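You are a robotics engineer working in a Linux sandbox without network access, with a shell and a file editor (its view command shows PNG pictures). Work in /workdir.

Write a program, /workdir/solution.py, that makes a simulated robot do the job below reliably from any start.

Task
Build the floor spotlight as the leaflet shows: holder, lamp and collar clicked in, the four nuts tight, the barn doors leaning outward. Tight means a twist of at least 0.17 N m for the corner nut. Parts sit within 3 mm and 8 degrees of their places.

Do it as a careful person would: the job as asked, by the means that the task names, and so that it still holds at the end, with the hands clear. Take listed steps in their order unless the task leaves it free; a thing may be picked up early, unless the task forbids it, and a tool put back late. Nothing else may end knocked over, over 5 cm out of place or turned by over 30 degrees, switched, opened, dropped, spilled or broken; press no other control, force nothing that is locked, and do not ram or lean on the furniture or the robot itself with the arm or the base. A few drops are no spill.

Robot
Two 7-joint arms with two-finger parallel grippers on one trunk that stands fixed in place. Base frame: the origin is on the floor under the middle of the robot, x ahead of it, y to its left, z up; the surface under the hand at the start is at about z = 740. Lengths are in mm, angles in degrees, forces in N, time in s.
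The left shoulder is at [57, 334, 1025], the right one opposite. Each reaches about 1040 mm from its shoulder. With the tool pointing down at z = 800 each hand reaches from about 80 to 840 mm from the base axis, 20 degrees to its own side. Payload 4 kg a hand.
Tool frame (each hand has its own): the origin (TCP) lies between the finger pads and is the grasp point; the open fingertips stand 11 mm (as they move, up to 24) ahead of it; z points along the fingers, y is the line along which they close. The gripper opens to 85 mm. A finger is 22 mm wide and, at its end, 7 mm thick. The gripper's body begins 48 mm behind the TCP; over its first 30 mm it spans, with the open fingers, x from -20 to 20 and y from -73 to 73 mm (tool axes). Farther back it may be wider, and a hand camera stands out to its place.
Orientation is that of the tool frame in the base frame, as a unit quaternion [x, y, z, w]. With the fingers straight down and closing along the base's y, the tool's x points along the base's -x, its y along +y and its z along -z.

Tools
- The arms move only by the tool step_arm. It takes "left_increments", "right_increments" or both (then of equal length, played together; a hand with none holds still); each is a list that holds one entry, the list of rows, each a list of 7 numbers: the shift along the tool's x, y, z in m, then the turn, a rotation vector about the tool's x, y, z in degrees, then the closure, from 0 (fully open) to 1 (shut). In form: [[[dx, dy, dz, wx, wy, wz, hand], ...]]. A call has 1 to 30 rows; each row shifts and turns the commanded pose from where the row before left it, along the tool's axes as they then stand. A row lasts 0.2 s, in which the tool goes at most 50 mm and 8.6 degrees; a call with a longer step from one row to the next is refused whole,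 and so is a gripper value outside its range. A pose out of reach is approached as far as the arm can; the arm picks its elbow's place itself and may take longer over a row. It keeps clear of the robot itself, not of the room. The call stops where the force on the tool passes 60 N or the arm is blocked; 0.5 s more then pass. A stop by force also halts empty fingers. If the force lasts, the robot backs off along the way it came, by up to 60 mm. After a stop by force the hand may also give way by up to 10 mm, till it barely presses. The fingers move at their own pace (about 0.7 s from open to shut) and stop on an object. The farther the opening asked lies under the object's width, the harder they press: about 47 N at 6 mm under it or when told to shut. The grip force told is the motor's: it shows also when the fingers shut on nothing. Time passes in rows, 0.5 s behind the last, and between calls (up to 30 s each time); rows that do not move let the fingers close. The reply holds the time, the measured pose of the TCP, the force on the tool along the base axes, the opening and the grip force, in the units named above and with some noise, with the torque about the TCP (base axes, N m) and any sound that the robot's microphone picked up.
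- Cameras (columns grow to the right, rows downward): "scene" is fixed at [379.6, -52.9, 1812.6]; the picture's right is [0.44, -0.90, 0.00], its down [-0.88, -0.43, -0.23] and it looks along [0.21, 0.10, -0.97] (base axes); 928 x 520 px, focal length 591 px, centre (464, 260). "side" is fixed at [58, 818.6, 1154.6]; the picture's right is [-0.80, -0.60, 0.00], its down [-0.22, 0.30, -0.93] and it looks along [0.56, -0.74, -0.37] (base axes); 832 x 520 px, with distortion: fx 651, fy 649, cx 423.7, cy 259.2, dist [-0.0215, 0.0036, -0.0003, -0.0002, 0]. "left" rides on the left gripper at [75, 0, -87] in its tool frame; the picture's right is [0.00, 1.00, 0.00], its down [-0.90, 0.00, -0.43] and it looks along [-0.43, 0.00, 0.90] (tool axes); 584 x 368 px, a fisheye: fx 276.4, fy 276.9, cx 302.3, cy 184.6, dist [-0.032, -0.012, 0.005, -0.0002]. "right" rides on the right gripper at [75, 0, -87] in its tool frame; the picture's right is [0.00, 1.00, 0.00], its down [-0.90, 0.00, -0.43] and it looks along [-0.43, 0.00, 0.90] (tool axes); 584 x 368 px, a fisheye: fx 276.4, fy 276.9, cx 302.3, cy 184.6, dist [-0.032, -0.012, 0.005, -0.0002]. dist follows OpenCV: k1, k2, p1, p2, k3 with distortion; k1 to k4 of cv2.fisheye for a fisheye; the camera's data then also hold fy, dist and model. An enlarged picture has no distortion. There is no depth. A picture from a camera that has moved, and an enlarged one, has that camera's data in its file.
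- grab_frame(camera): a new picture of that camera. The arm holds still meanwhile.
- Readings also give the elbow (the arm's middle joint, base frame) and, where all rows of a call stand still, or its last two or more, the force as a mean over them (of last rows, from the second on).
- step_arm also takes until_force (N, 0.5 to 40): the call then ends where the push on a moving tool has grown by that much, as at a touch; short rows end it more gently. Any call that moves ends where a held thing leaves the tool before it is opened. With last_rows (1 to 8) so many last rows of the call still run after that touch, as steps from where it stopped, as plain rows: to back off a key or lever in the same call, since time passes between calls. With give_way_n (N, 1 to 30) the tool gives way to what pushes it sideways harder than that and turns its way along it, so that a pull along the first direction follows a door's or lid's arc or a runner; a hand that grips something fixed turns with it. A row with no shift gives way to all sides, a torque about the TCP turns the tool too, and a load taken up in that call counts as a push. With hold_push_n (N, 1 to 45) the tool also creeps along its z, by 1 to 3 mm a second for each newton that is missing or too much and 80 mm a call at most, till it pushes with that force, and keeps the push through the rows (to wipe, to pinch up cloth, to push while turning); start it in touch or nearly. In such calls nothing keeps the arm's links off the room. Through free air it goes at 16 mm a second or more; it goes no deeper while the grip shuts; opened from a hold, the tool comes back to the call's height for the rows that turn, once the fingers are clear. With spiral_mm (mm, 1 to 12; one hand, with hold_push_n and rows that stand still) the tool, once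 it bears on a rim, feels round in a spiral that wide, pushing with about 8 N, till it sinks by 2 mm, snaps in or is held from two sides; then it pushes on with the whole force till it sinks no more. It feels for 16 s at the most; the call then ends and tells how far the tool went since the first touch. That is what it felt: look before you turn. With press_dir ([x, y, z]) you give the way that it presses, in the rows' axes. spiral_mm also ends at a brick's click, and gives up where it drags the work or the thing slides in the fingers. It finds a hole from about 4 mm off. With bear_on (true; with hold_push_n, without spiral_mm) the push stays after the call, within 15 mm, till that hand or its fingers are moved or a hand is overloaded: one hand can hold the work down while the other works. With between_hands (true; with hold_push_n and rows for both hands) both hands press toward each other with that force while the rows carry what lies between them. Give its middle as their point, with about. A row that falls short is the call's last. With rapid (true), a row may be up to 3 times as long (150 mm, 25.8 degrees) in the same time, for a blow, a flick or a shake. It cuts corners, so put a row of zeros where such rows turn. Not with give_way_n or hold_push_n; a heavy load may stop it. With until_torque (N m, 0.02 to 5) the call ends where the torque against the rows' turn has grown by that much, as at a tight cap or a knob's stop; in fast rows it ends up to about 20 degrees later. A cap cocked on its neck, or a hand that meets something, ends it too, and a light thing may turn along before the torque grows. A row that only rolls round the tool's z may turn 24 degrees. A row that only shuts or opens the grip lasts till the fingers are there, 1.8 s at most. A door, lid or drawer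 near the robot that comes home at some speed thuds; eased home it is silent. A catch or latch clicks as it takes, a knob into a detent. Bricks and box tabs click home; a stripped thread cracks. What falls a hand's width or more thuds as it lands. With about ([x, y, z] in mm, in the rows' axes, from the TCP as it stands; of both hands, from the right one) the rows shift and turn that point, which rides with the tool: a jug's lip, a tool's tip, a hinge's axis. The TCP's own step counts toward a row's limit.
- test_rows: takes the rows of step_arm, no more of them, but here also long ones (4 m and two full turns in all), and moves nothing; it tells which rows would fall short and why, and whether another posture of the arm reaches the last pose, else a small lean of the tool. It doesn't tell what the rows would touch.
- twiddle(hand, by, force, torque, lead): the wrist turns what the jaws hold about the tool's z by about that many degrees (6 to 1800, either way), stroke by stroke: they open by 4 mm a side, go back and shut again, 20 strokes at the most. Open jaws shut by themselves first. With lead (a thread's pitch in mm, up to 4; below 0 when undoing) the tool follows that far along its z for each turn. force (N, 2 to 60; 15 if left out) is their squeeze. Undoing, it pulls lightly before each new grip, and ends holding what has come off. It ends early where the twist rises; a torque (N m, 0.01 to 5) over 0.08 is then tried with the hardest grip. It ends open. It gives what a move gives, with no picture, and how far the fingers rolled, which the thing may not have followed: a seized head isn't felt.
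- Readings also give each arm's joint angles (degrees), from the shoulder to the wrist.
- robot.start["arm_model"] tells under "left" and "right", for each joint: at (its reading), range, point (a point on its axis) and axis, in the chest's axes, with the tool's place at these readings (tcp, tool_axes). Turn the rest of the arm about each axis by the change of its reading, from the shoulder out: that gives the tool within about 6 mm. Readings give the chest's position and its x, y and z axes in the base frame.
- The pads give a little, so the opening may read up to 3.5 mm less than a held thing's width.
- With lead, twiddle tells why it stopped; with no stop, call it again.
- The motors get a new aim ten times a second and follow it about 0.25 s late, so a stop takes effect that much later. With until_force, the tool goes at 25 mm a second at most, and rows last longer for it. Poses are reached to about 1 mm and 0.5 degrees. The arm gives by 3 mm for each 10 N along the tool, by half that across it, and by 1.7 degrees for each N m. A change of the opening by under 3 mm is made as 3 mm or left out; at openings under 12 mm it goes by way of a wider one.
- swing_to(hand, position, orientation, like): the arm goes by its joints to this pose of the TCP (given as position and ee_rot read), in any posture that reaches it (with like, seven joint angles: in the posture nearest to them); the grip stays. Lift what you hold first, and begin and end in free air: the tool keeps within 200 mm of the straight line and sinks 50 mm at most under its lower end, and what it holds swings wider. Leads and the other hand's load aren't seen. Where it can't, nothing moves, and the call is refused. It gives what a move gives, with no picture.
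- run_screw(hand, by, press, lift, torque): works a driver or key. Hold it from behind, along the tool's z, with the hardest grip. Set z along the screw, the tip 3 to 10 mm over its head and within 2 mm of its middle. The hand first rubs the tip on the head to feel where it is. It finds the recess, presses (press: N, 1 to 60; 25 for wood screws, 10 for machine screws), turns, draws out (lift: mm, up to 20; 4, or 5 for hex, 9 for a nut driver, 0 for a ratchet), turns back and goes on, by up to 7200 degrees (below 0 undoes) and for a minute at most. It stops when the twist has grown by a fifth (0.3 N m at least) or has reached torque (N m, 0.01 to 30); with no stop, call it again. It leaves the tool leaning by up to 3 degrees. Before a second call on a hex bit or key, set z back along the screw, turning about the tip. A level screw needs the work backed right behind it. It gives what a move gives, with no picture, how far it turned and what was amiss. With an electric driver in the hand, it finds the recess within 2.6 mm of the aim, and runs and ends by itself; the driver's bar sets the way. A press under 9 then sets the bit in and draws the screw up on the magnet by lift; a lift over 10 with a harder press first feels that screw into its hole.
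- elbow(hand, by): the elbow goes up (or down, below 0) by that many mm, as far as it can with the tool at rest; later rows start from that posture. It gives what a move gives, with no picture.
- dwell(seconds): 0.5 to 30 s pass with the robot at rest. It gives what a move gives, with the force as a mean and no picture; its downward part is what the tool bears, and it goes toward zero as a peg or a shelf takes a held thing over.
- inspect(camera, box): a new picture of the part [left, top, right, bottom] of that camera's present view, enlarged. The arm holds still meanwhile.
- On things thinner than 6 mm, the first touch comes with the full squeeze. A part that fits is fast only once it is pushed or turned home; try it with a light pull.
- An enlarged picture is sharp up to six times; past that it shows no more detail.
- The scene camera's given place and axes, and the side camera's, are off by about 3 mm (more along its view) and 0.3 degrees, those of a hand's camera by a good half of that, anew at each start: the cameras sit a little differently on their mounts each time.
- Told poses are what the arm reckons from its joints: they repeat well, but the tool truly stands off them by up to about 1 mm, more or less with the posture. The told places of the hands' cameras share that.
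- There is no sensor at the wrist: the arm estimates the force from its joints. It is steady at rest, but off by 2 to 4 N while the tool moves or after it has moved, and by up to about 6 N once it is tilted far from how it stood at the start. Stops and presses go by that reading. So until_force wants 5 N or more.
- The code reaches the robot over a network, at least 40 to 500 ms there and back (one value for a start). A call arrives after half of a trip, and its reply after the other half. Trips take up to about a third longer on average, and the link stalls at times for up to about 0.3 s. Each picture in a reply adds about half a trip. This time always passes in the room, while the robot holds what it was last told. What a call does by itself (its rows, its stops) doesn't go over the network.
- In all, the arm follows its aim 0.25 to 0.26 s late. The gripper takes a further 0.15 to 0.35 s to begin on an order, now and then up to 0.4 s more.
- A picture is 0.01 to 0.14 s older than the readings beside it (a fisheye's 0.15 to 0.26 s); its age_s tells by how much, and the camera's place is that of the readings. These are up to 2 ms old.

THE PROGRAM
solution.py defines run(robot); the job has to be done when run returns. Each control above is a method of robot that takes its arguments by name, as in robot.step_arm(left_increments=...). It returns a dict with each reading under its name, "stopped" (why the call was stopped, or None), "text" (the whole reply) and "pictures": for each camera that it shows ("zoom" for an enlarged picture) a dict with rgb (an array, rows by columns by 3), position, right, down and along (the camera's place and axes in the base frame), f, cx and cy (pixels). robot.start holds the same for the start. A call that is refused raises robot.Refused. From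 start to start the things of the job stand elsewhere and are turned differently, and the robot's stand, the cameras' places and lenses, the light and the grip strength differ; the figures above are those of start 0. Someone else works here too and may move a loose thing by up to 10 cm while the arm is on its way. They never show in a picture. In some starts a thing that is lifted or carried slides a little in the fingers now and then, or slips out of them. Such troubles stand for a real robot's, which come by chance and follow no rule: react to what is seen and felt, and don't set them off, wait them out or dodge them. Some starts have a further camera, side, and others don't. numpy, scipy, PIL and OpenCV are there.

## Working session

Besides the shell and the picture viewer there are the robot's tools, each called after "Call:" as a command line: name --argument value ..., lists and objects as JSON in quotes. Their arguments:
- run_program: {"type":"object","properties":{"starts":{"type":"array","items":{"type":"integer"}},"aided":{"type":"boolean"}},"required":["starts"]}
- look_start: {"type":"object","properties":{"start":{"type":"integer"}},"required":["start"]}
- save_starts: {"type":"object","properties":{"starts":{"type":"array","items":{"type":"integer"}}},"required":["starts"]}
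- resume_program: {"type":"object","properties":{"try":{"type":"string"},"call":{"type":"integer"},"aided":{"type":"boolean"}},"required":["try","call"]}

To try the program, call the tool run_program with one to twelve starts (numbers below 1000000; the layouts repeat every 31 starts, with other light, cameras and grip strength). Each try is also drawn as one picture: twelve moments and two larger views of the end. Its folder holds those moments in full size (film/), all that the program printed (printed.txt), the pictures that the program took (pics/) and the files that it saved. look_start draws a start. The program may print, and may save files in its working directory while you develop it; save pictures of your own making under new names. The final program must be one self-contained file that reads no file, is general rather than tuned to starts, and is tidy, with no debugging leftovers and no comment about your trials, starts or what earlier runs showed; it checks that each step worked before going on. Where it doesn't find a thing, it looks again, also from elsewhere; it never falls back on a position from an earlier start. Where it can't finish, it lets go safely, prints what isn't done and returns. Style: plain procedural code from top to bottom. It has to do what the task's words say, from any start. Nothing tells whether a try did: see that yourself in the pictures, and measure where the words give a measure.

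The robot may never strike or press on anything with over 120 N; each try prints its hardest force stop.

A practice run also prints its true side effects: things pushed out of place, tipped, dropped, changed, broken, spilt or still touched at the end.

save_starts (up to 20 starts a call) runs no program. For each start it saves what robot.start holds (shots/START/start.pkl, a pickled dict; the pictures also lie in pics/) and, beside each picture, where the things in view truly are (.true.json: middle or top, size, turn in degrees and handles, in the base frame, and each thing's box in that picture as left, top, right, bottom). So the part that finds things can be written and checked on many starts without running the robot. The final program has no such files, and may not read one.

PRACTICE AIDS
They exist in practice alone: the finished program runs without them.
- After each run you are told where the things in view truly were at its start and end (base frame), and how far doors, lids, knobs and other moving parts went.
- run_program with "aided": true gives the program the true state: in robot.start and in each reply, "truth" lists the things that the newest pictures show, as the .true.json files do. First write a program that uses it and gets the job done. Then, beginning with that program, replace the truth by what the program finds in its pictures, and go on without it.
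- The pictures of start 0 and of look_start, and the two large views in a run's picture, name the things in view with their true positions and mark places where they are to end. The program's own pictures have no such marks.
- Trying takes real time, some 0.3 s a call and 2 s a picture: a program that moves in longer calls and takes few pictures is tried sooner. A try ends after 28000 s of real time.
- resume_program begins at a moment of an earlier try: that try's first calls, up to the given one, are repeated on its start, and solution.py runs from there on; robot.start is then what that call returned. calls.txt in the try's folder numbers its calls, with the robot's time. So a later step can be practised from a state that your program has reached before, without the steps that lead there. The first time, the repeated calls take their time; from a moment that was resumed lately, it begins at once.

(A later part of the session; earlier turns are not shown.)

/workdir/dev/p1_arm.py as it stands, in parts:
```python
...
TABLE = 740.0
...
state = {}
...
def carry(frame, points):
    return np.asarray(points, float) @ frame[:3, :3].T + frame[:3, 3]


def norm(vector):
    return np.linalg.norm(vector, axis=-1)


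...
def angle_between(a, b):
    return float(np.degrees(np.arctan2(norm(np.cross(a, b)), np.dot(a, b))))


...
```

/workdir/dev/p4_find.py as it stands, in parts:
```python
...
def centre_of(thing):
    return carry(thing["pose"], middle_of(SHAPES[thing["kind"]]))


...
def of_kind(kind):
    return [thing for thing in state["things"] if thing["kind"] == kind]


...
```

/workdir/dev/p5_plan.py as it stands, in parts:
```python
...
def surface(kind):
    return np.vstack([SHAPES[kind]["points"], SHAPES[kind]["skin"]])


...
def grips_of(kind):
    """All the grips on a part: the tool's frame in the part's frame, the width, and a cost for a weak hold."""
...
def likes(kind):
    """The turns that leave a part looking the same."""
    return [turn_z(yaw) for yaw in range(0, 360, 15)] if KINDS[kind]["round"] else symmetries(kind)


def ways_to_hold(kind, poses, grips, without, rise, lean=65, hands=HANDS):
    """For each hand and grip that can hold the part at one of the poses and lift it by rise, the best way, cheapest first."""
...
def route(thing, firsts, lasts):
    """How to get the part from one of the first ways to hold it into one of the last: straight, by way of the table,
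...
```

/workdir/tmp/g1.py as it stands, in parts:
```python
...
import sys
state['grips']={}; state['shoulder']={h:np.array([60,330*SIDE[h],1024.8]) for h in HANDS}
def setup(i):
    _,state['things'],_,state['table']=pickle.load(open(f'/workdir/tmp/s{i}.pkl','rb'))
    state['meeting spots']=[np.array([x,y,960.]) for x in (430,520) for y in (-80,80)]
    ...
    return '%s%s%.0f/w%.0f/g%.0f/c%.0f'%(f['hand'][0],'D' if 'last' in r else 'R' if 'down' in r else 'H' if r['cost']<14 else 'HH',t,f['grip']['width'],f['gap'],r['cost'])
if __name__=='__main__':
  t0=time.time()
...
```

```bash
cd /workdir && cat > tmp/g2.py <<'E'
src=open('/workdir/tmp/g1.py').read(); exec(src[:src.rindex("if __name__")])
for i in map(int,sys.argv[1:]):
    setup(i); ch=of_kind('chassis')[0]
    for kind,seats in STEPS:
        for seat in seats:
            c=[t for t in of_kind(kind) if not t.get('home')]
            if not c: continue
            t=c[0]; S=ch['pose']@seat
            if kind in('lamp','leaf'):
                P=[t['pose']@l for l in likes(kind)]
                firsts=ways_to_hold(kind,P,grips_of(kind),[t],40)
                lasts=ways_to_hold(kind,[S@l for l in likes(kind)],grips_of(kind),[t],max(25,TABLE+145-S[2,3]))
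                if not firsts or route(t,firsts,lasts)['cost']==np.inf:
                    alone=ways_to_hold(kind,P,grips_of(kind),[x for x in state['things'] if x['kind']!='leaflet'],40)
                    d=centre_of(t)-state['shoulder']['left']
                    print(i,kind,'dist %d'%norm(d[:2]),'tilt %d'%angle_between(t['pose'][:3,2],Z),'x-vs-radial %d'%angle_between(t['pose'][:3,0 if kind=='leaf' else 2]*(1,1,0),d*(1,1,0)),'low %.1f'%(carry(t['pose'],surface(kind))[:,2].min()-740),'firsts',len(firsts),{int(w['grip']['width']) for w in firsts},'alone',len(alone),{int(w['grip']['width']) for w in alone},'lasts',len(lasts),{w['hand'] for w in lasts})
            t['pose']=S; t['home']=True
E
export OMP_NUM_THREADS=1 OPENBLAS_NUM_THREADS=1; python3 tmp/g2.py 1 3 4 5 7 8 9 10 16 & python3 tmp/g2.py 17 18 19 20 22 23 24 25 26 28; wait
```

```text
1 leaf dist 793 tilt 114 x-vs-radial 177 low -0.0 firsts 0 set() alone 0 set() lasts 134 {'right', 'left'}
3 lamp dist 462 tilt 90 x-vs-radial 78 low -0.0 firsts 0 set() alone 67 {12, 13, 14} lasts 20 {'left'}
3 leaf dist 321 tilt 114 x-vs-radial 88 low -0.0 firsts 0 set() alone 25 {30} lasts 116 {'left', 'right'}
4 leaf dist 512 tilt 114 x-vs-radial 157 low 0.0 firsts 6 {30} alone 74 {30} lasts 90 {'left'}
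5 leaf dist 651 tilt 73 x-vs-radial 75 low -0.3 firsts 0 set() alone 8 {30} lasts 70 {'right', 'left'}
7 lamp dist 851 tilt 90 x-vs-radial 118 low -0.0 firsts 0 set() alone 0 set() lasts 40 {'left', 'right'}
8 lamp dist 522 tilt 89 x-vs-radial 87 low -0.0 firsts 0 set() alone 83 {12, 13, 14} lasts 24 {'left', 'right'}
9 leaf dist 430 tilt 72 x-vs-radial 105 low 0.0 firsts 0 set() alone 5 {30} lasts 116 {'left', 'right'}
10 leaf dist 604 tilt 114 x-vs-radial 83 low 0.0 firsts 0 set() alone 29 {30} lasts 36 {'left', 'right'}
10 leaf dist 739 tilt 114 x-vs-radial 18 low -0.1 firsts 28 {30} alone 28 {30} lasts 160 {'left', 'right'}
16 leaf dist 268 tilt 114 x-vs-radial 74 low 0.1 firsts 0 set() alone 19 {30} lasts 118 {'left'}
17 leaf dist 737 tilt 114 x-vs-radial 164 low -0.1 firsts 28 {30} alone 28 {30} lasts 186 {'left', 'right'}
18 leaf dist 822 tilt 114 x-vs-radial 52 low -0.1 firsts 0 set() alone 36 {30} lasts 82 {'left', 'right'}
19 lamp dist 897 tilt 90 x-vs-radial 116 low -0.0 firsts 0 set() alone 0 set() lasts 28 {'left', 'right'}
19 leaf dist 493 tilt 114 x-vs-radial 141 low 0.0 firsts 91 {30} alone 95 {30} lasts 0 set()
19 leaf dist 783 tilt 114 x-vs-radial 114 low -0.1 firsts 0 set() alone 24 {30} lasts 82 {'left', 'right'}
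20 leaf dist 569 tilt 73 x-vs-radial 172 low -0.1 firsts 0 set() alone 19 {30} lasts 179 {'left', 'right'}
22 leaf dist 811 tilt 114 x-vs-radial 164 low -0.1 firsts 0 set() alone 0 set() lasts 87 {'left', 'right'}
23 lamp dist 677 tilt 90 x-vs-radial 103 low -0.0 firsts 2 {14} alone 80 {12, 13, 14} lasts 40 {'left', 'right'}
23 leaf dist 489 tilt 52 x-vs-radial 170 low 6.2 firsts 0 set() alone 78 {59, 30, 55} lasts 78 {'left', 'right'}
24 leaf dist 895 tilt 114 x-vs-radial 179 low 0.0 firsts 0 set() alone 0 set() lasts 188 {'left', 'right'}
24 leaf dist 610 tilt 114 x-vs-radial 135 low 0.1 firsts 0 set() alone 62 {30} lasts 14 {'right'}
24 leaf dist 784 tilt 114 x-vs-radial 74 low 0.0 firsts 20 {30} alone 20 {30} lasts 78 {'left', 'right'}
25 leaf dist 849 tilt 114 x-vs-radial 64 low 0.0 firsts 7 {30} alone 38 {30} lasts 159 {'left', 'right'}
26 leaf dist 776 tilt 114 x-vs-radial 44 low -0.1 firsts 20 {30} alone 20 {30} lasts 179 {'left', 'right'}
28 lamp dist 636 tilt 90 x-vs-radial 19 low -0.0 firsts 0 set() alone 36 {12, 14} lasts 40 {'left', 'right'}
```

```bash
cd /workdir && ls -la . dev tmp | head -150
```

```text
.:
total 52
drwxr-xr-x  8 agent agent 4096 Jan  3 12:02 .
drwxr-xr-x 22 root  root  4096 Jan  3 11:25 ..
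drwxr-xr-x  2 agent agent 4096 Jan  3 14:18 dev
drwxr-xr-x  2 agent agent 4096 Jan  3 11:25 pics
drwxr-xr-x 40 agent agent 4096 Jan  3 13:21 runs
drwxr-xr-x 36 agent agent 4096 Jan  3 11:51 shots
-rw-r--r--  1 agent agent 8609 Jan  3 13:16 solution.py
drwxr-xr-x  3 agent agent 4096 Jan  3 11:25 start0
drwxr-xr-x  2 agent agent 4096 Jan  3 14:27 tmp

dev:
total 124
drwxr-xr-x 2 agent agent  4096 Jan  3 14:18 .
drwxr-xr-x 8 agent agent  4096 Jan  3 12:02 ..
-rw-r--r-- 1 agent agent   474 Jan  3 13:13 dbg.py
-rw-r--r-- 1 agent agent  1430 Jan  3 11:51 e1.py
-rw-r--r-- 1 agent agent  2855 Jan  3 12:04 e2.py
-rw-r--r-- 1 agent agent  3617 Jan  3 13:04 e3.py
-rw-r--r-- 1 agent agent  2099 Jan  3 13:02 e4.py
-rw-r--r-- 1 agent agent   930 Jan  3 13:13 e5.py
-rw-r--r-- 1 agent agent  1283 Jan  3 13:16 e6.py
-rw-r--r-- 1 agent agent  1116 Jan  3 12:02 kin_test.py
-rw-r--r-- 1 agent agent  4417 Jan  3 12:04 lib0.py
-rw-r--r-- 1 agent agent  3704 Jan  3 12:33 meas.py
-rw-r--r-- 1 agent agent   737 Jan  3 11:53 mont.py
-rw-r--r-- 1 agent agent  6631 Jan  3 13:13 old_p1_arm.py
-rw-r--r-- 1 agent agent  6878 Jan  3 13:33 p1_arm.py
-rw-r--r-- 1 agent agent  9664 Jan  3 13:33 p2_mesh.py
-rw-r--r-- 1 agent agent  7250 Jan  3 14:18 p3_parts.py
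-rw-r--r-- 1 agent agent 13799 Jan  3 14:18 p4_find.py
-rw-r--r-- 1 agent agent 16328 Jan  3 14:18 p5_plan.py

tmp:
total 81572
drwxr-xr-x 2 agent agent     4096 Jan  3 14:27 .
drwxr-xr-x 8 agent agent     4096 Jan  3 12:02 ..
-rw-r--r-- 1 agent agent     6676 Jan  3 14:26 a.txt
-rw-r--r-- 1 agent agent     6145 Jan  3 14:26 b.txt
-rw-r--r-- 1 agent agent      196 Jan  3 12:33 c0left.pkl
-rw-r--r-- 1 agent agent     2568 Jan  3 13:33 f1.py
-rw-r--r-- 1 agent agent      734 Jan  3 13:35 f2.py
-rw-r--r-- 1 agent agent      879 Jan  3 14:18 f3.py
-rw-r--r-- 1 agent agent     1131 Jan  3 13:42 f4.py
-rw-r--r-- 1 agent agent      645 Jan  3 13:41 f5.py
-rw-r--r-- 1 agent agent     1667 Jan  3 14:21 g1.py
-rw-r--r-- 1 agent agent     1312 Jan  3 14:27 g2.py
-rw-r--r-- 1 agent agent 44020035 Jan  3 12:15 geo0.pkl
-rw-r--r-- 1 agent agent     1045 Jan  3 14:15 h1.py
-rw-r--r-- 1 agent agent  2986670 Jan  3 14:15 m.png
-rw-r--r-- 1 agent agent      804 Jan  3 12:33 m1.py
-rw-r--r-- 1 agent agent     4273 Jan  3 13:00 m2.py
-rw-r--r-- 1 agent agent     2631 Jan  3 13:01 m3.py
-rw-r--r-- 1 agent agent     2240 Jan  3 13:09 m4.py
-rw-r--r-- 1 agent agent      762 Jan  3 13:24 m5.py
-rw-r--r-- 1 agent agent     1436 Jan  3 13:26 m6.py
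-rw-r--r-- 1 agent agent   820867 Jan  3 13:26 o4.png
-rw-r--r-- 1 agent agent     5273 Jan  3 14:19 s0.pkl
-rw-r--r-- 1 agent agent   635705 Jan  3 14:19 s0.png
-rw-r--r-- 1 agent agent     5313 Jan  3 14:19 s1.pkl
-rw-r--r-- 1 agent agent   621084 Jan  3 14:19 s1.png
-rw-r--r-- 1 agent agent     5241 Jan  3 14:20 s10.pkl
-rw-r--r-- 1 agent agent   593536 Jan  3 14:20 s10.png
-rw-r--r-- 1 agent agent     5225 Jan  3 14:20 s11.pkl
-rw-r--r-- 1 agent agent   499029 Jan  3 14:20 s11.png
-rw-r--r-- 1 agent agent     5293 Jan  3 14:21 s12.pkl
-rw-r--r-- 1 agent agent   637979 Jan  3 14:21 s12.png
-rw-r--r-- 1 agent agent     5543 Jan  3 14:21 s13.pkl
-rw-r--r-- 1 agent agent   643877 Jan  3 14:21 s13.png
-rw-r--r-- 1 agent agent     5309 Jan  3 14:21 s14.pkl
-rw-r--r-- 1 agent agent   616149 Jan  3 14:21 s14.png
-rw-r--r-- 1 agent agent     5217 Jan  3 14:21 s15.pkl
-rw-r--r-- 1 agent agent   639861 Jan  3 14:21 s15.png
-rw-r--r-- 1 agent agent     5326 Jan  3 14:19 s16.pkl
-rw-r--r-- 1 agent agent   751930 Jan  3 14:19 s16.png
-rw-r--r-- 1 agent agent     5212 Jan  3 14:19 s17.pkl
-rw-r--r-- 1 agent agent   635842 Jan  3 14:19 s17.png
-rw-r--r-- 1 agent agent     5273 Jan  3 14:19 s18.pkl
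-rw-r--r-- 1 agent agent   633604 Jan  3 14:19 s18.png
-rw-r--r-- 1 agent agent     5439 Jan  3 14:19 s19.pkl
-rw-r--r-- 1 agent agent   527820 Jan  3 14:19 s19.png
-rw-r--r-- 1 agent agent     5297 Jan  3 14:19 s2.pkl
-rw-r--r-- 1 agent agent   619668 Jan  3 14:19 s2.png
-rw-r--r-- 1 agent agent     5487 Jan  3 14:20 s20.pkl
-rw-r--r-- 1 agent agent   730636 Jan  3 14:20 s20.png
-rw-r--r-- 1 agent agent     5571 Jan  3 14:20 s21.pkl
-rw-r--r-- 1 agent agent   698429 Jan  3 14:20 s21.png
-rw-r--r-- 1 agent agent     5325 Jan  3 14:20 s22.pkl
-rw-r--r-- 1 agent agent   638367 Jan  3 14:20 s22.png
-rw-r--r-- 1 agent agent     5293 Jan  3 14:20 s23.pkl
-rw-r--r-- 1 agent agent   760241 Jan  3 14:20 s23.png
-rw-r--r-- 1 agent agent     5337 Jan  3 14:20 s24.pkl
-rw-r--r-- 1 agent agent   625998 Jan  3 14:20 s24.png
-rw-r--r-- 1 agent agent     5309 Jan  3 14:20 s25.pkl
-rw-r--r-- 1 agent agent   598902 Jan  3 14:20 s25.png
-rw-r--r-- 1 agent agent     5309 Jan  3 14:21 s26.pkl
-rw-r--r-- 1 agent agent   589229 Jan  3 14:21 s26.png
-rw-r--r-- 1 agent agent     5341 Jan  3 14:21 s27.pkl
-rw-r--r-- 1 agent agent   646783 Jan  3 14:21 s27.png
-rw-r--r-- 1 agent agent     5305 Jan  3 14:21 s28.pkl
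-rw-r--r-- 1 agent agent   684658 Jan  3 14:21 s28.png
-rw-r--r-- 1 agent agent     5141 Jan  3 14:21 s29.pkl
-rw-r--r-- 1 agent agent   663539 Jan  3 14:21 s29.png
-rw-r--r-- 1 agent agent     5330 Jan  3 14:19 s3.pkl
-rw-r--r-- 1 agent agent   754987 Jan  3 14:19 s3.png
-rw-r--r-- 1 agent agent     5562 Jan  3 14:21 s30.pkl
-rw-r--r-- 1 agent agent   732088 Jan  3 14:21 s30.png
-rw-r--r-- 1 agent agent     5551 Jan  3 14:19 s4.pkl
-rw-r--r-- 1 agent agent   679721 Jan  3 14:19 s4.png
-rw-r--r-- 1 agent agent     5395 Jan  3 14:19 s5.pkl
-rw-r--r-- 1 agent agent   549812 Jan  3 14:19 s5.png
-rw-r--r-- 1 agent agent     5309 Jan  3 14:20 s6.pkl
-rw-r--r-- 1 agent agent   559583 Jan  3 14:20 s6.png
-rw-r--r-- 1 agent agent     5333 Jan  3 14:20 s7.pkl
-rw-r--r-- 1 agent agent   577341 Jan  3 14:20 s7.png
-rw-r--r-- 1 agent agent     5277 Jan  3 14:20 s8.pkl
-rw-r--r-- 1 agent agent   617989 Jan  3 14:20 s8.png
-rw-r--r-- 1 agent agent     5317 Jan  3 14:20 s9.pkl
-rw-r--r-- 1 agent agent   616351 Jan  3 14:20 s9.png
-rw-r--r-- 1 agent agent  3080609 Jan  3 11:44 sc0.png
-rw-r--r-- 1 agent agent  3186511 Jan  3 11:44 sc12.png
-rw-r--r-- 1 agent agent  2968000 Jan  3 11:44 sc16.png
-rw-r--r-- 1 agent agent  3118138 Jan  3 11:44 sc4.png
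-rw-r--r-- 1 agent agent  3130380 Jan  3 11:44 sc8.png
-rw-r--r-- 1 agent agent      429 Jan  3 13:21 sv.py
-rw-r--r-- 1 agent agent      499 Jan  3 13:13 t1.py
-rw-r--r-- 1 agent agent      323 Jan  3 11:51 tr.py
-rw-r--r-- 1 agent agent     1720 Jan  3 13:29 v1.py
-rw-r--r-- 1 agent agent     2380 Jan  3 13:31 v2.py
```

```bash
cd /workdir && cat dev/p1_arm.py dev/p2_mesh.py
```

```text
import cv2
import numpy as np
from scipy import ndimage
from scipy.spatial.transform import Rotation

TABLE = 740.0
HANDS = ("left", "right")
SIDE = {"left": 1, "right": -1}
UPPER_ARM, FOREARM, WRIST_TO_TCP = 420.8, 314.4, 309.5
X, Y, Z = np.eye(3)

state = {}


# ---------------------------------------------------------------- frames (4 x 4, mm and degrees)

def shift(x=0.0, y=0.0, z=0.0):
    frame = np.eye(4)
    frame[:3, 3] = x, y, z
    return frame


def turn(vector):
    frame = np.eye(4)
    frame[:3, :3] = cv2.Rodrigues(np.radians(np.asarray(vector, float)))[0]
    return frame


def turn_x(angle):
    return turn(X * angle)


def turn_y(angle):
    return turn(Y * angle)


def turn_z(angle):
    return turn(Z * angle)


def inv(frame):
    return np.linalg.inv(frame)


def carry(frame, points):
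    return np.asarray(points, float) @ frame[:3, :3].T + frame[:3, 3]


def norm(vector):
    return np.linalg.norm(vector, axis=-1)


def unit(vector):
    return vector / np.maximum(norm(vector), 1e-9)[..., None]


def turn_vector(frame):
    return Rotation.from_matrix(frame[:3, :3]).as_rotvec(degrees=True)


def angle_between(a, b):
    return float(np.degrees(np.arctan2(norm(np.cross(a, b)), np.dot(a, b))))


def turn_onto(a, b):
    """The shortest turn that takes direction a to direction b."""
    return turn(unit(np.cross(a, b)) * angle_between(a, b))


def placed(frame, position):
    frame = frame.copy()
    frame[:3, 3] = position
    return frame


def heading(vector):
    return float(np.degrees(np.arctan2(vector[1], vector[0])))


def wrap(angle):
    return (angle + 180) % 360 - 180


DOWN = turn_y(180)


# ---------------------------------------------------------------- the arms

def call(control, **arguments):
    reply = getattr(state["robot"], control)(**arguments)
    state["readings"].update(reply)
    return reply


def reading(hand, name):
    return np.array(state["readings"][hand + "_" + name], float)


def tool(hand):
    frame = shift(*reading(hand, "position"))
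    frame[:3, :3] = Rotation.from_quat(reading(hand, "ee_rot")).as_matrix()
    return frame


def joints_for(hand, poses):
    """Swing and lift of the shoulder, bend of the elbow, and roll, pitch and spin of the wrist,
    with the elbow straight up. A wrist out of reach gives a bend of 0."""
    wrist = poses[..., :3, 3] - WRIST_TO_TCP * poses[..., :3, 2] - state["shoulder"][hand]
    length = norm(wrist)
    swing = np.arctan2(wrist[..., 1], wrist[..., 0])
    bend = np.arccos(np.clip((length ** 2 - UPPER_ARM ** 2 - FOREARM ** 2) / (2 * UPPER_ARM * FOREARM), -1, 1))
    lift = np.arccos(wrist[..., 2] / length) - np.arctan2(FOREARM * np.sin(bend), UPPER_ARM + FOREARM * np.cos(bend))
    local = np.swapaxes(links("ZY", swing, lift + bend), -1, -2) @ poses[..., :3, :3]
    roll = (np.arctan2(local[..., 1, 2], local[..., 0, 2]) + np.pi / 2) % np.pi - np.pi / 2
    pitch = np.arctan2(local[..., 0, 2] * np.cos(roll) + local[..., 1, 2] * np.sin(roll), local[..., 2, 2])
    rest = np.swapaxes(links("ZY", roll, pitch), -1, -2) @ local
    return np.degrees(np.stack([swing, lift, bend, roll, pitch, np.arctan2(-rest[..., 1, 0], -rest[..., 0, 0])], -1))


def links(axes, *angles):
    angles = np.stack(angles, -1)
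    return Rotation.from_euler(axes, angles.reshape(-1, len(axes))).as_matrix().reshape(*angles.shape[:-1], 3, 3)


def pose_for(hand, joints):
    swing, lift, bend, roll, pitch, spin = np.radians(joints)
    upper, fore, pose = links("ZY", swing, lift), links("ZY", swing, lift + bend), np.eye(4)
    pose[:3, :3] = fore @ links("ZYZ", roll, pitch, spin + np.pi)
    return placed(pose, state["shoulder"][hand] + UPPER_ARM * upper[:, 2] + FOREARM * fore[:, 2] + WRIST_TO_TCP * pose[:3, 2])


def strain(hand, poses):
    """How awkward the poses are for the arm: 0 when easy, infinite when out of reach."""
    swing, lift, bend, _, pitch, spin = np.moveaxis(joints_for(hand, poses), -1, 0)
    margins = np.stack([(bend - 12) / 20, (135 - bend) / 20, (113 - np.abs(pitch)) / 10, (145 - np.abs(spin)) / 50,
                        (lift - 3) / 15, (swing * SIDE[hand] + 70) / 20])
    return np.where((margins > 0).all(0), (np.clip(1 - margins, 0, None) ** 2).sum(0), np.inf)


def between(start, end, count):
    """Poses along the straight way from start to end, the start left out."""
    vector = turn_vector(inv(start) @ end)
    return [placed(start @ turn(vector * part), start[:3, 3] * (1 - part) + end[:3, 3] * part)
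            for part in np.arange(1, count + 1) / count]


def rows_between(start, end, stride=46.0):
    return max(norm(end[:3, 3] - start[:3, 3]) / stride, norm(turn_vector(inv(start) @ end)) / 8)


def straight(start, end, stride=46.0):
    return between(start, end, int(rows_between(start, end, stride)) + 1)


def follow(hand, poses, **options):
    """Plays the poses as rows. Returns the last reply."""
    for first in range(0, len(poses), 30):
        rows = []
        for pose in poses[first:first + 30]:
            step = inv(state["aim"][hand]) @ pose
            rows.append([float(value) for value in (*step[:3, 3] / 1000, *turn_vector(step), state["closure"][hand])])
            state["aim"][hand] = pose
        reply = call("step_arm", **{hand + "_increments": [rows]}, **options)
        miss = inv(state["aim"][hand]) @ tool(hand)
        if reply["stopped"] or "hold_push_n" in options or norm(miss[:3, 3]) > 15:
            state["aim"][hand] = tool(hand)
            break
    return reply


def line(hand, pose, stride=46.0, **options):
    return follow(hand, straight(state["aim"][hand], pose, stride), **options)


def set_grip(hand, width):
    state["closure"][hand] = float(np.clip(1 - width / 85, 0, 1))
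    follow(hand, [state["aim"][hand]])
    return float(reading(hand, "grip_width"))


def swing(hand, pose):
    like = np.insert(joints_for(hand, pose), 2, 0) * [-SIDE[hand], 1, 1, 1, SIDE[hand], 1, SIDE[hand]]
    reply = call("swing_to", hand=hand, position=pose[:3, 3].tolist(), like=like.tolist(),
                 orientation=Rotation.from_matrix(pose[:3, :3]).as_quat().tolist())
    state["aim"][hand] = tool(hand) if reply["stopped"] else pose


def arc(hand, start, end):
    """Poses from start to end along which the joints turn evenly, the wrist's spin unwinding as it must."""
    first, last = joints_for(hand, start), joints_for(hand, end)
    actual = reading(hand, "joint angles")[6] * SIDE[hand]
    first[5] = actual + wrap(first[5] - actual) if abs(first[5]) > 145 else first[5]
    fine = [pose_for(hand, joints) for joints in np.linspace(first, last, 25)]
    lengths = np.cumsum([0] + [rows_between(a, b) for a, b in zip(fine, fine[1:])])
    parts = np.interp(np.linspace(0, lengths[-1], int(lengths[-1]) + 2), lengths, np.linspace(0, 1, 25))
    return [pose_for(hand, first + (last - first) * part) for part in parts[1:-1]] + [end]


# ---------------------------------------------------------------- solids and their edges

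def loft(rings, ends=True):
    """Faces of a solid whose cross-sections are the rings (anticlockwise, from the bottom up)."""
    faces = [np.array([low[index - 1], low[index], high[index], high[index - 1]])
             for low, high in zip(rings, rings[1:]) for index in range(len(low))]
    return faces + ([rings[0][::-1], rings[-1]] if ends else [])


def prism(outline, bottom, top):
    return loft([np.array([(x, y, z) for x, y in outline], float) for z in (bottom, top)])


def box(x0, x1, y0, y1, z0, z1):
    return prism([(x0, y0), (x1, y0), (x1, y1), (x0, y1)], z0, z1)


def lathe(profile, sides=32):
    """A turned solid from (radius, height) pairs; a profile that ends where it began gives a tube."""
    angles = (np.arange(sides) + 0.5) * 2 * np.pi / sides
    circle = np.c_[np.cos(angles), np.sin(angles), np.zeros(sides)] / (np.cos(np.pi / 4) if sides == 4 else 1)
    return loft([circle * radius + Z * height for radius, height in profile], profile[0] != profile[-1])


def moved(frame, faces):
    return [carry(frame, face) for face in faces]


def round_about(faces, count=4):
    return [face for index in range(count) for face in moved(turn_z(360 * index / count), faces)]


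def shape_of(faces, spacing=2.0):
    """Points along the edges of the faces, with the normals that meet there, and the faces as triangles."""
    normals = [unit(np.cross(face, np.roll(face, -1, 0)).sum(0)) for face in faces]
    open_edges, points = {}, []
    for face, normal in zip(faces, normals):
        for a, b in zip(face, np.roll(face, -1, 0)):
            key_a, key_b = tuple(a.round(3)), tuple(b.round(3))
            other = open_edges.pop((key_b, key_a), None)
            if other is None:
                open_edges[key_a, key_b] = normal
            elif other @ normal < 0.9999:
                count = int(norm(b - a) / spacing + 0.47) or 1
                points += [(a + (b - a) * (index + 0.5) / count, unit(b - a), normal, other) for index in range(count)]
    points = np.array(points)
    triangles, facing = map(np.array, zip(*[((face[0], face[index], face[index + 1]), normal)
                                            for face, normal in zip(faces, normals) for index in range(1, len(face) - 1)]))
    areas = np.clip((np.cross(triangles[:, 1] - triangles[:, 0], triangles[:, 2] - triangles[:, 0]) * facing).sum(1), 0, None) / 2
    chance = np.random.default_rng(0)
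    picked = chance.choice(len(areas), int(np.clip(areas.sum() / 16, 300, 2500)), p=areas / areas.sum())
    skin = (triangles[picked] * chance.dirichlet((1, 1, 1), len(picked))[..., None]).sum(1)
    return {"points": points[:, 0], "tangents": points[:, 1], "normals": points[:, 2:], "triangles": triangles,
            "sharp": (points[:, 2] * points[:, 3]).sum(1) < 0.85, "facing": facing, "skin": skin}


def middle_of(shape):
    return (shape["points"].min(0) + shape["points"].max(0)) / 2


def radius_of(shape):
    return norm(shape["points"] - middle_of(shape)).max()


def hidden(eye, points, shape):
    """Which points (in the shape's frame) the shape hides from the eye."""
    corners = (shape["triangles"] - eye).astype(np.float32)
    corners = corners[(corners[:, 0] * shape["facing"]).sum(1) < 0]
    if not len(corners) or not len(points):
        return np.zeros(len(points), bool)
    rays = (points - eye).astype(np.float32)
    planes = [np.cross(corners[:, index], corners[:, (index + 1) % 3]) for index in range(3)]
    sides = [rays @ plane.T for plane in planes]
    volume = (planes[0] * corners[:, 2]).sum(1)
    inside = (sides[0] <= 0) & (sides[1] <= 0) & (sides[2] <= 0)
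    nearer = (sides[0] + sides[1] + sides[2]) * (1 - 0.4 / norm(rays))[:, None] < volume
    return (inside & nearer).any(1)


def visible_edges(shape, pose, picture, blockers=(), most=900):
    """Indices of the edge points that the picture can show."""
    eye = carry(inv(pose), picture["pose"][:3, 3])
    front = np.einsum("ijk,ik->ij", shape["normals"], eye - shape["points"]) > 0
    chosen = np.flatnonzero(np.where(shape["sharp"], front.any(1), front[:, 0] != front[:, 1]))
    pixels = project(picture, carry(pose, shape["points"][chosen]))
    height, width = picture["image"].shape[:2]
    chosen = chosen[((pixels > 4) & (pixels < (width - 5, height - 5))).all(1)]
    chosen = chosen[::len(chosen) // most + 1]
    lifted = shape["points"] + 0.06 * shape["normals"].sum(1)
    for other, other_pose in ((shape, pose), *blockers):
        into = inv(other_pose)
        chosen = chosen[~hidden(carry(into, picture["pose"][:3, 3]), carry(into @ pose, lifted[chosen]), other)]
    return chosen


# ---------------------------------------------------------------- fitting a shape to pictures

def camera_pose(data):
    frame = shift(*data["position"])
    frame[:3, :3] = Rotation.from_matrix(np.c_[data["right"], data["down"], data["along"]]).as_matrix()
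    return frame


def as_picture(data, correction=np.eye(4)):
    return {"image": cv2.GaussianBlur(data["rgb"].astype(np.float32), (0, 0), 0.9), "f": data["f"],
            "centre": np.array([data["cx"], data["cy"]]) - 0.5, "pose": camera_pose(data) @ correction}


def project(picture, points):
    local = carry(inv(picture["pose"]), points)
    return picture["f"] * local[..., :2] / np.maximum(local[..., 2:], 1.0) + picture["centre"]


def sample(image, pixels):
    flat = pixels.reshape(len(pixels), -1, 2).astype(np.float32)
    values = cv2.remap(image, flat, None, cv2.INTER_LINEAR, borderMode=cv2.BORDER_REPLICATE)
    return values.reshape(*pixels.shape[:-1], -1)


def measure_edges(picture, points, tangents, reach):
    """For each edge point: the offsets (mm) and strengths of the picture's edges beside it,
    and the direction in space along which the offsets count."""
    pixels = project(picture, points)
    along = project(picture, points + tangents * 0.1) - pixels
    rays = points - picture["pose"][:3, 3]
    sideways = unit(np.cross(rays, tangents))
    foreshortened = norm(np.cross(unit(rays), tangents)) < 0.25
    along = unit(along)
    across = along[:, ::-1] * (-1, 1)
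    scale = ((project(picture, points + sideways * 0.1) - pixels) * across).sum(1) * 10
    steps = int(reach * np.median(np.abs(scale))) + 4
    offsets = np.arange(-steps, steps + 1)
    spots = pixels[:, None, None] + offsets[None, :, None, None] * across[:, None, None] \
        + np.array([-2.5, 0, 2.5])[None, None, :, None] * along[:, None, None]
    profile = sample(picture["image"], spots).mean(2)
    slope = norm(profile[:, 2:] - profile[:, :-2])
    before, here, after = slope[:, :-2], slope[:, 1:-1], slope[:, 2:]
    contrast = (here - 1.5) / (profile[:, 2:-2].mean(2) + 25)
    strength = np.where((here > before) & (here >= after), np.clip(contrast, 0, None), 0)
    strength = strength ** 2 / (strength ** 2 + 0.07 ** 2) * ~foreshortened[:, None]
    place = offsets[2:-2] + 0.5 * (after - before) / np.maximum(2 * here - before - after, 1e-6)
    best = np.argsort(-strength, axis=1)[:, :5]
    found = np.take_along_axis(np.clip(place, -steps, steps), best, 1) / np.where(np.abs(scale) < 1e-3, 1, scale)[:, None]
    return found, np.take_along_axis(strength, best, 1), sideways


def nudged(pose, pivot, change):
    """The pose shifted by change[:3] and turned about the pivot by change[3:], in base axes."""
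    return shift(*(pivot + change[:3])) @ turn(change[3:]) @ shift(*-pivot) @ pose


def fit(shape, pose, pictures, play, blockers=(), widths=(1.5, 0.7, 0.3), axes=np.eye(3), prior=None):
    """Moves the pose till the shape's edges lie on the pictures' edges.

    play: how far the pose is expected to lie off the prior, along and about the given axes (mm, degrees).
    Returns the pose and the share of the edges that were found."""
    prior = pose if prior is None else prior
    middle = middle_of(shape)
    basis = np.kron(np.eye(2), axes)
    stiffness = basis @ np.diag(1 / np.square(play)) @ basis.T
    score = 0.0
    for width in widths:
        pivot, parts = carry(pose, middle), []
        for picture in pictures:
            chosen = visible_edges(shape, pose, picture, blockers)
            if len(chosen) > 5:
                points = carry(pose, shape["points"][chosen])
                found, strength, sideways = measure_edges(picture, points, shape["tangents"][chosen] @ pose[:3, :3].T, 3 * width)
                grain = norm(points - picture["pose"][:3, 3]) / picture["f"]
                parts.append((found, strength, np.c_[sideways, np.radians(np.cross(points - pivot, sideways))], grain))
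        if not parts:
            return pose, 0.0
        found, strength, jacobian, grain = (np.concatenate(column) for column in zip(*parts))
        strayed = np.r_[pivot - carry(prior, middle), turn_vector(pose @ inv(prior))]
        change = np.zeros(6)
        for spread in np.geomspace(width, width * 0.45, 6):
            spreads = np.hypot(spread, 0.5 * grain)[:, None]
            misses = found - (jacobian @ change)[:, None]
            likely = strength * np.exp(-0.5 * (misses / spreads) ** 2)
            weights = likely / (likely.sum(1, keepdims=True) + 0.15) / (8 * spreads ** 2)
            normal = jacobian.T @ (jacobian * weights.sum(1, keepdims=True))
            change = np.linalg.solve(normal + stiffness, jacobian.T @ (weights * found).sum(1) - stiffness @ strayed)
        pose = nudged(pose, pivot, change)
        misses = (found - (jacobian @ change)[:, None]) / np.hypot(0.3, 0.8 * grain)[:, None]
        score = float((strength * np.exp(-0.5 * misses ** 2)).max(1).mean())
    return pose, score
```

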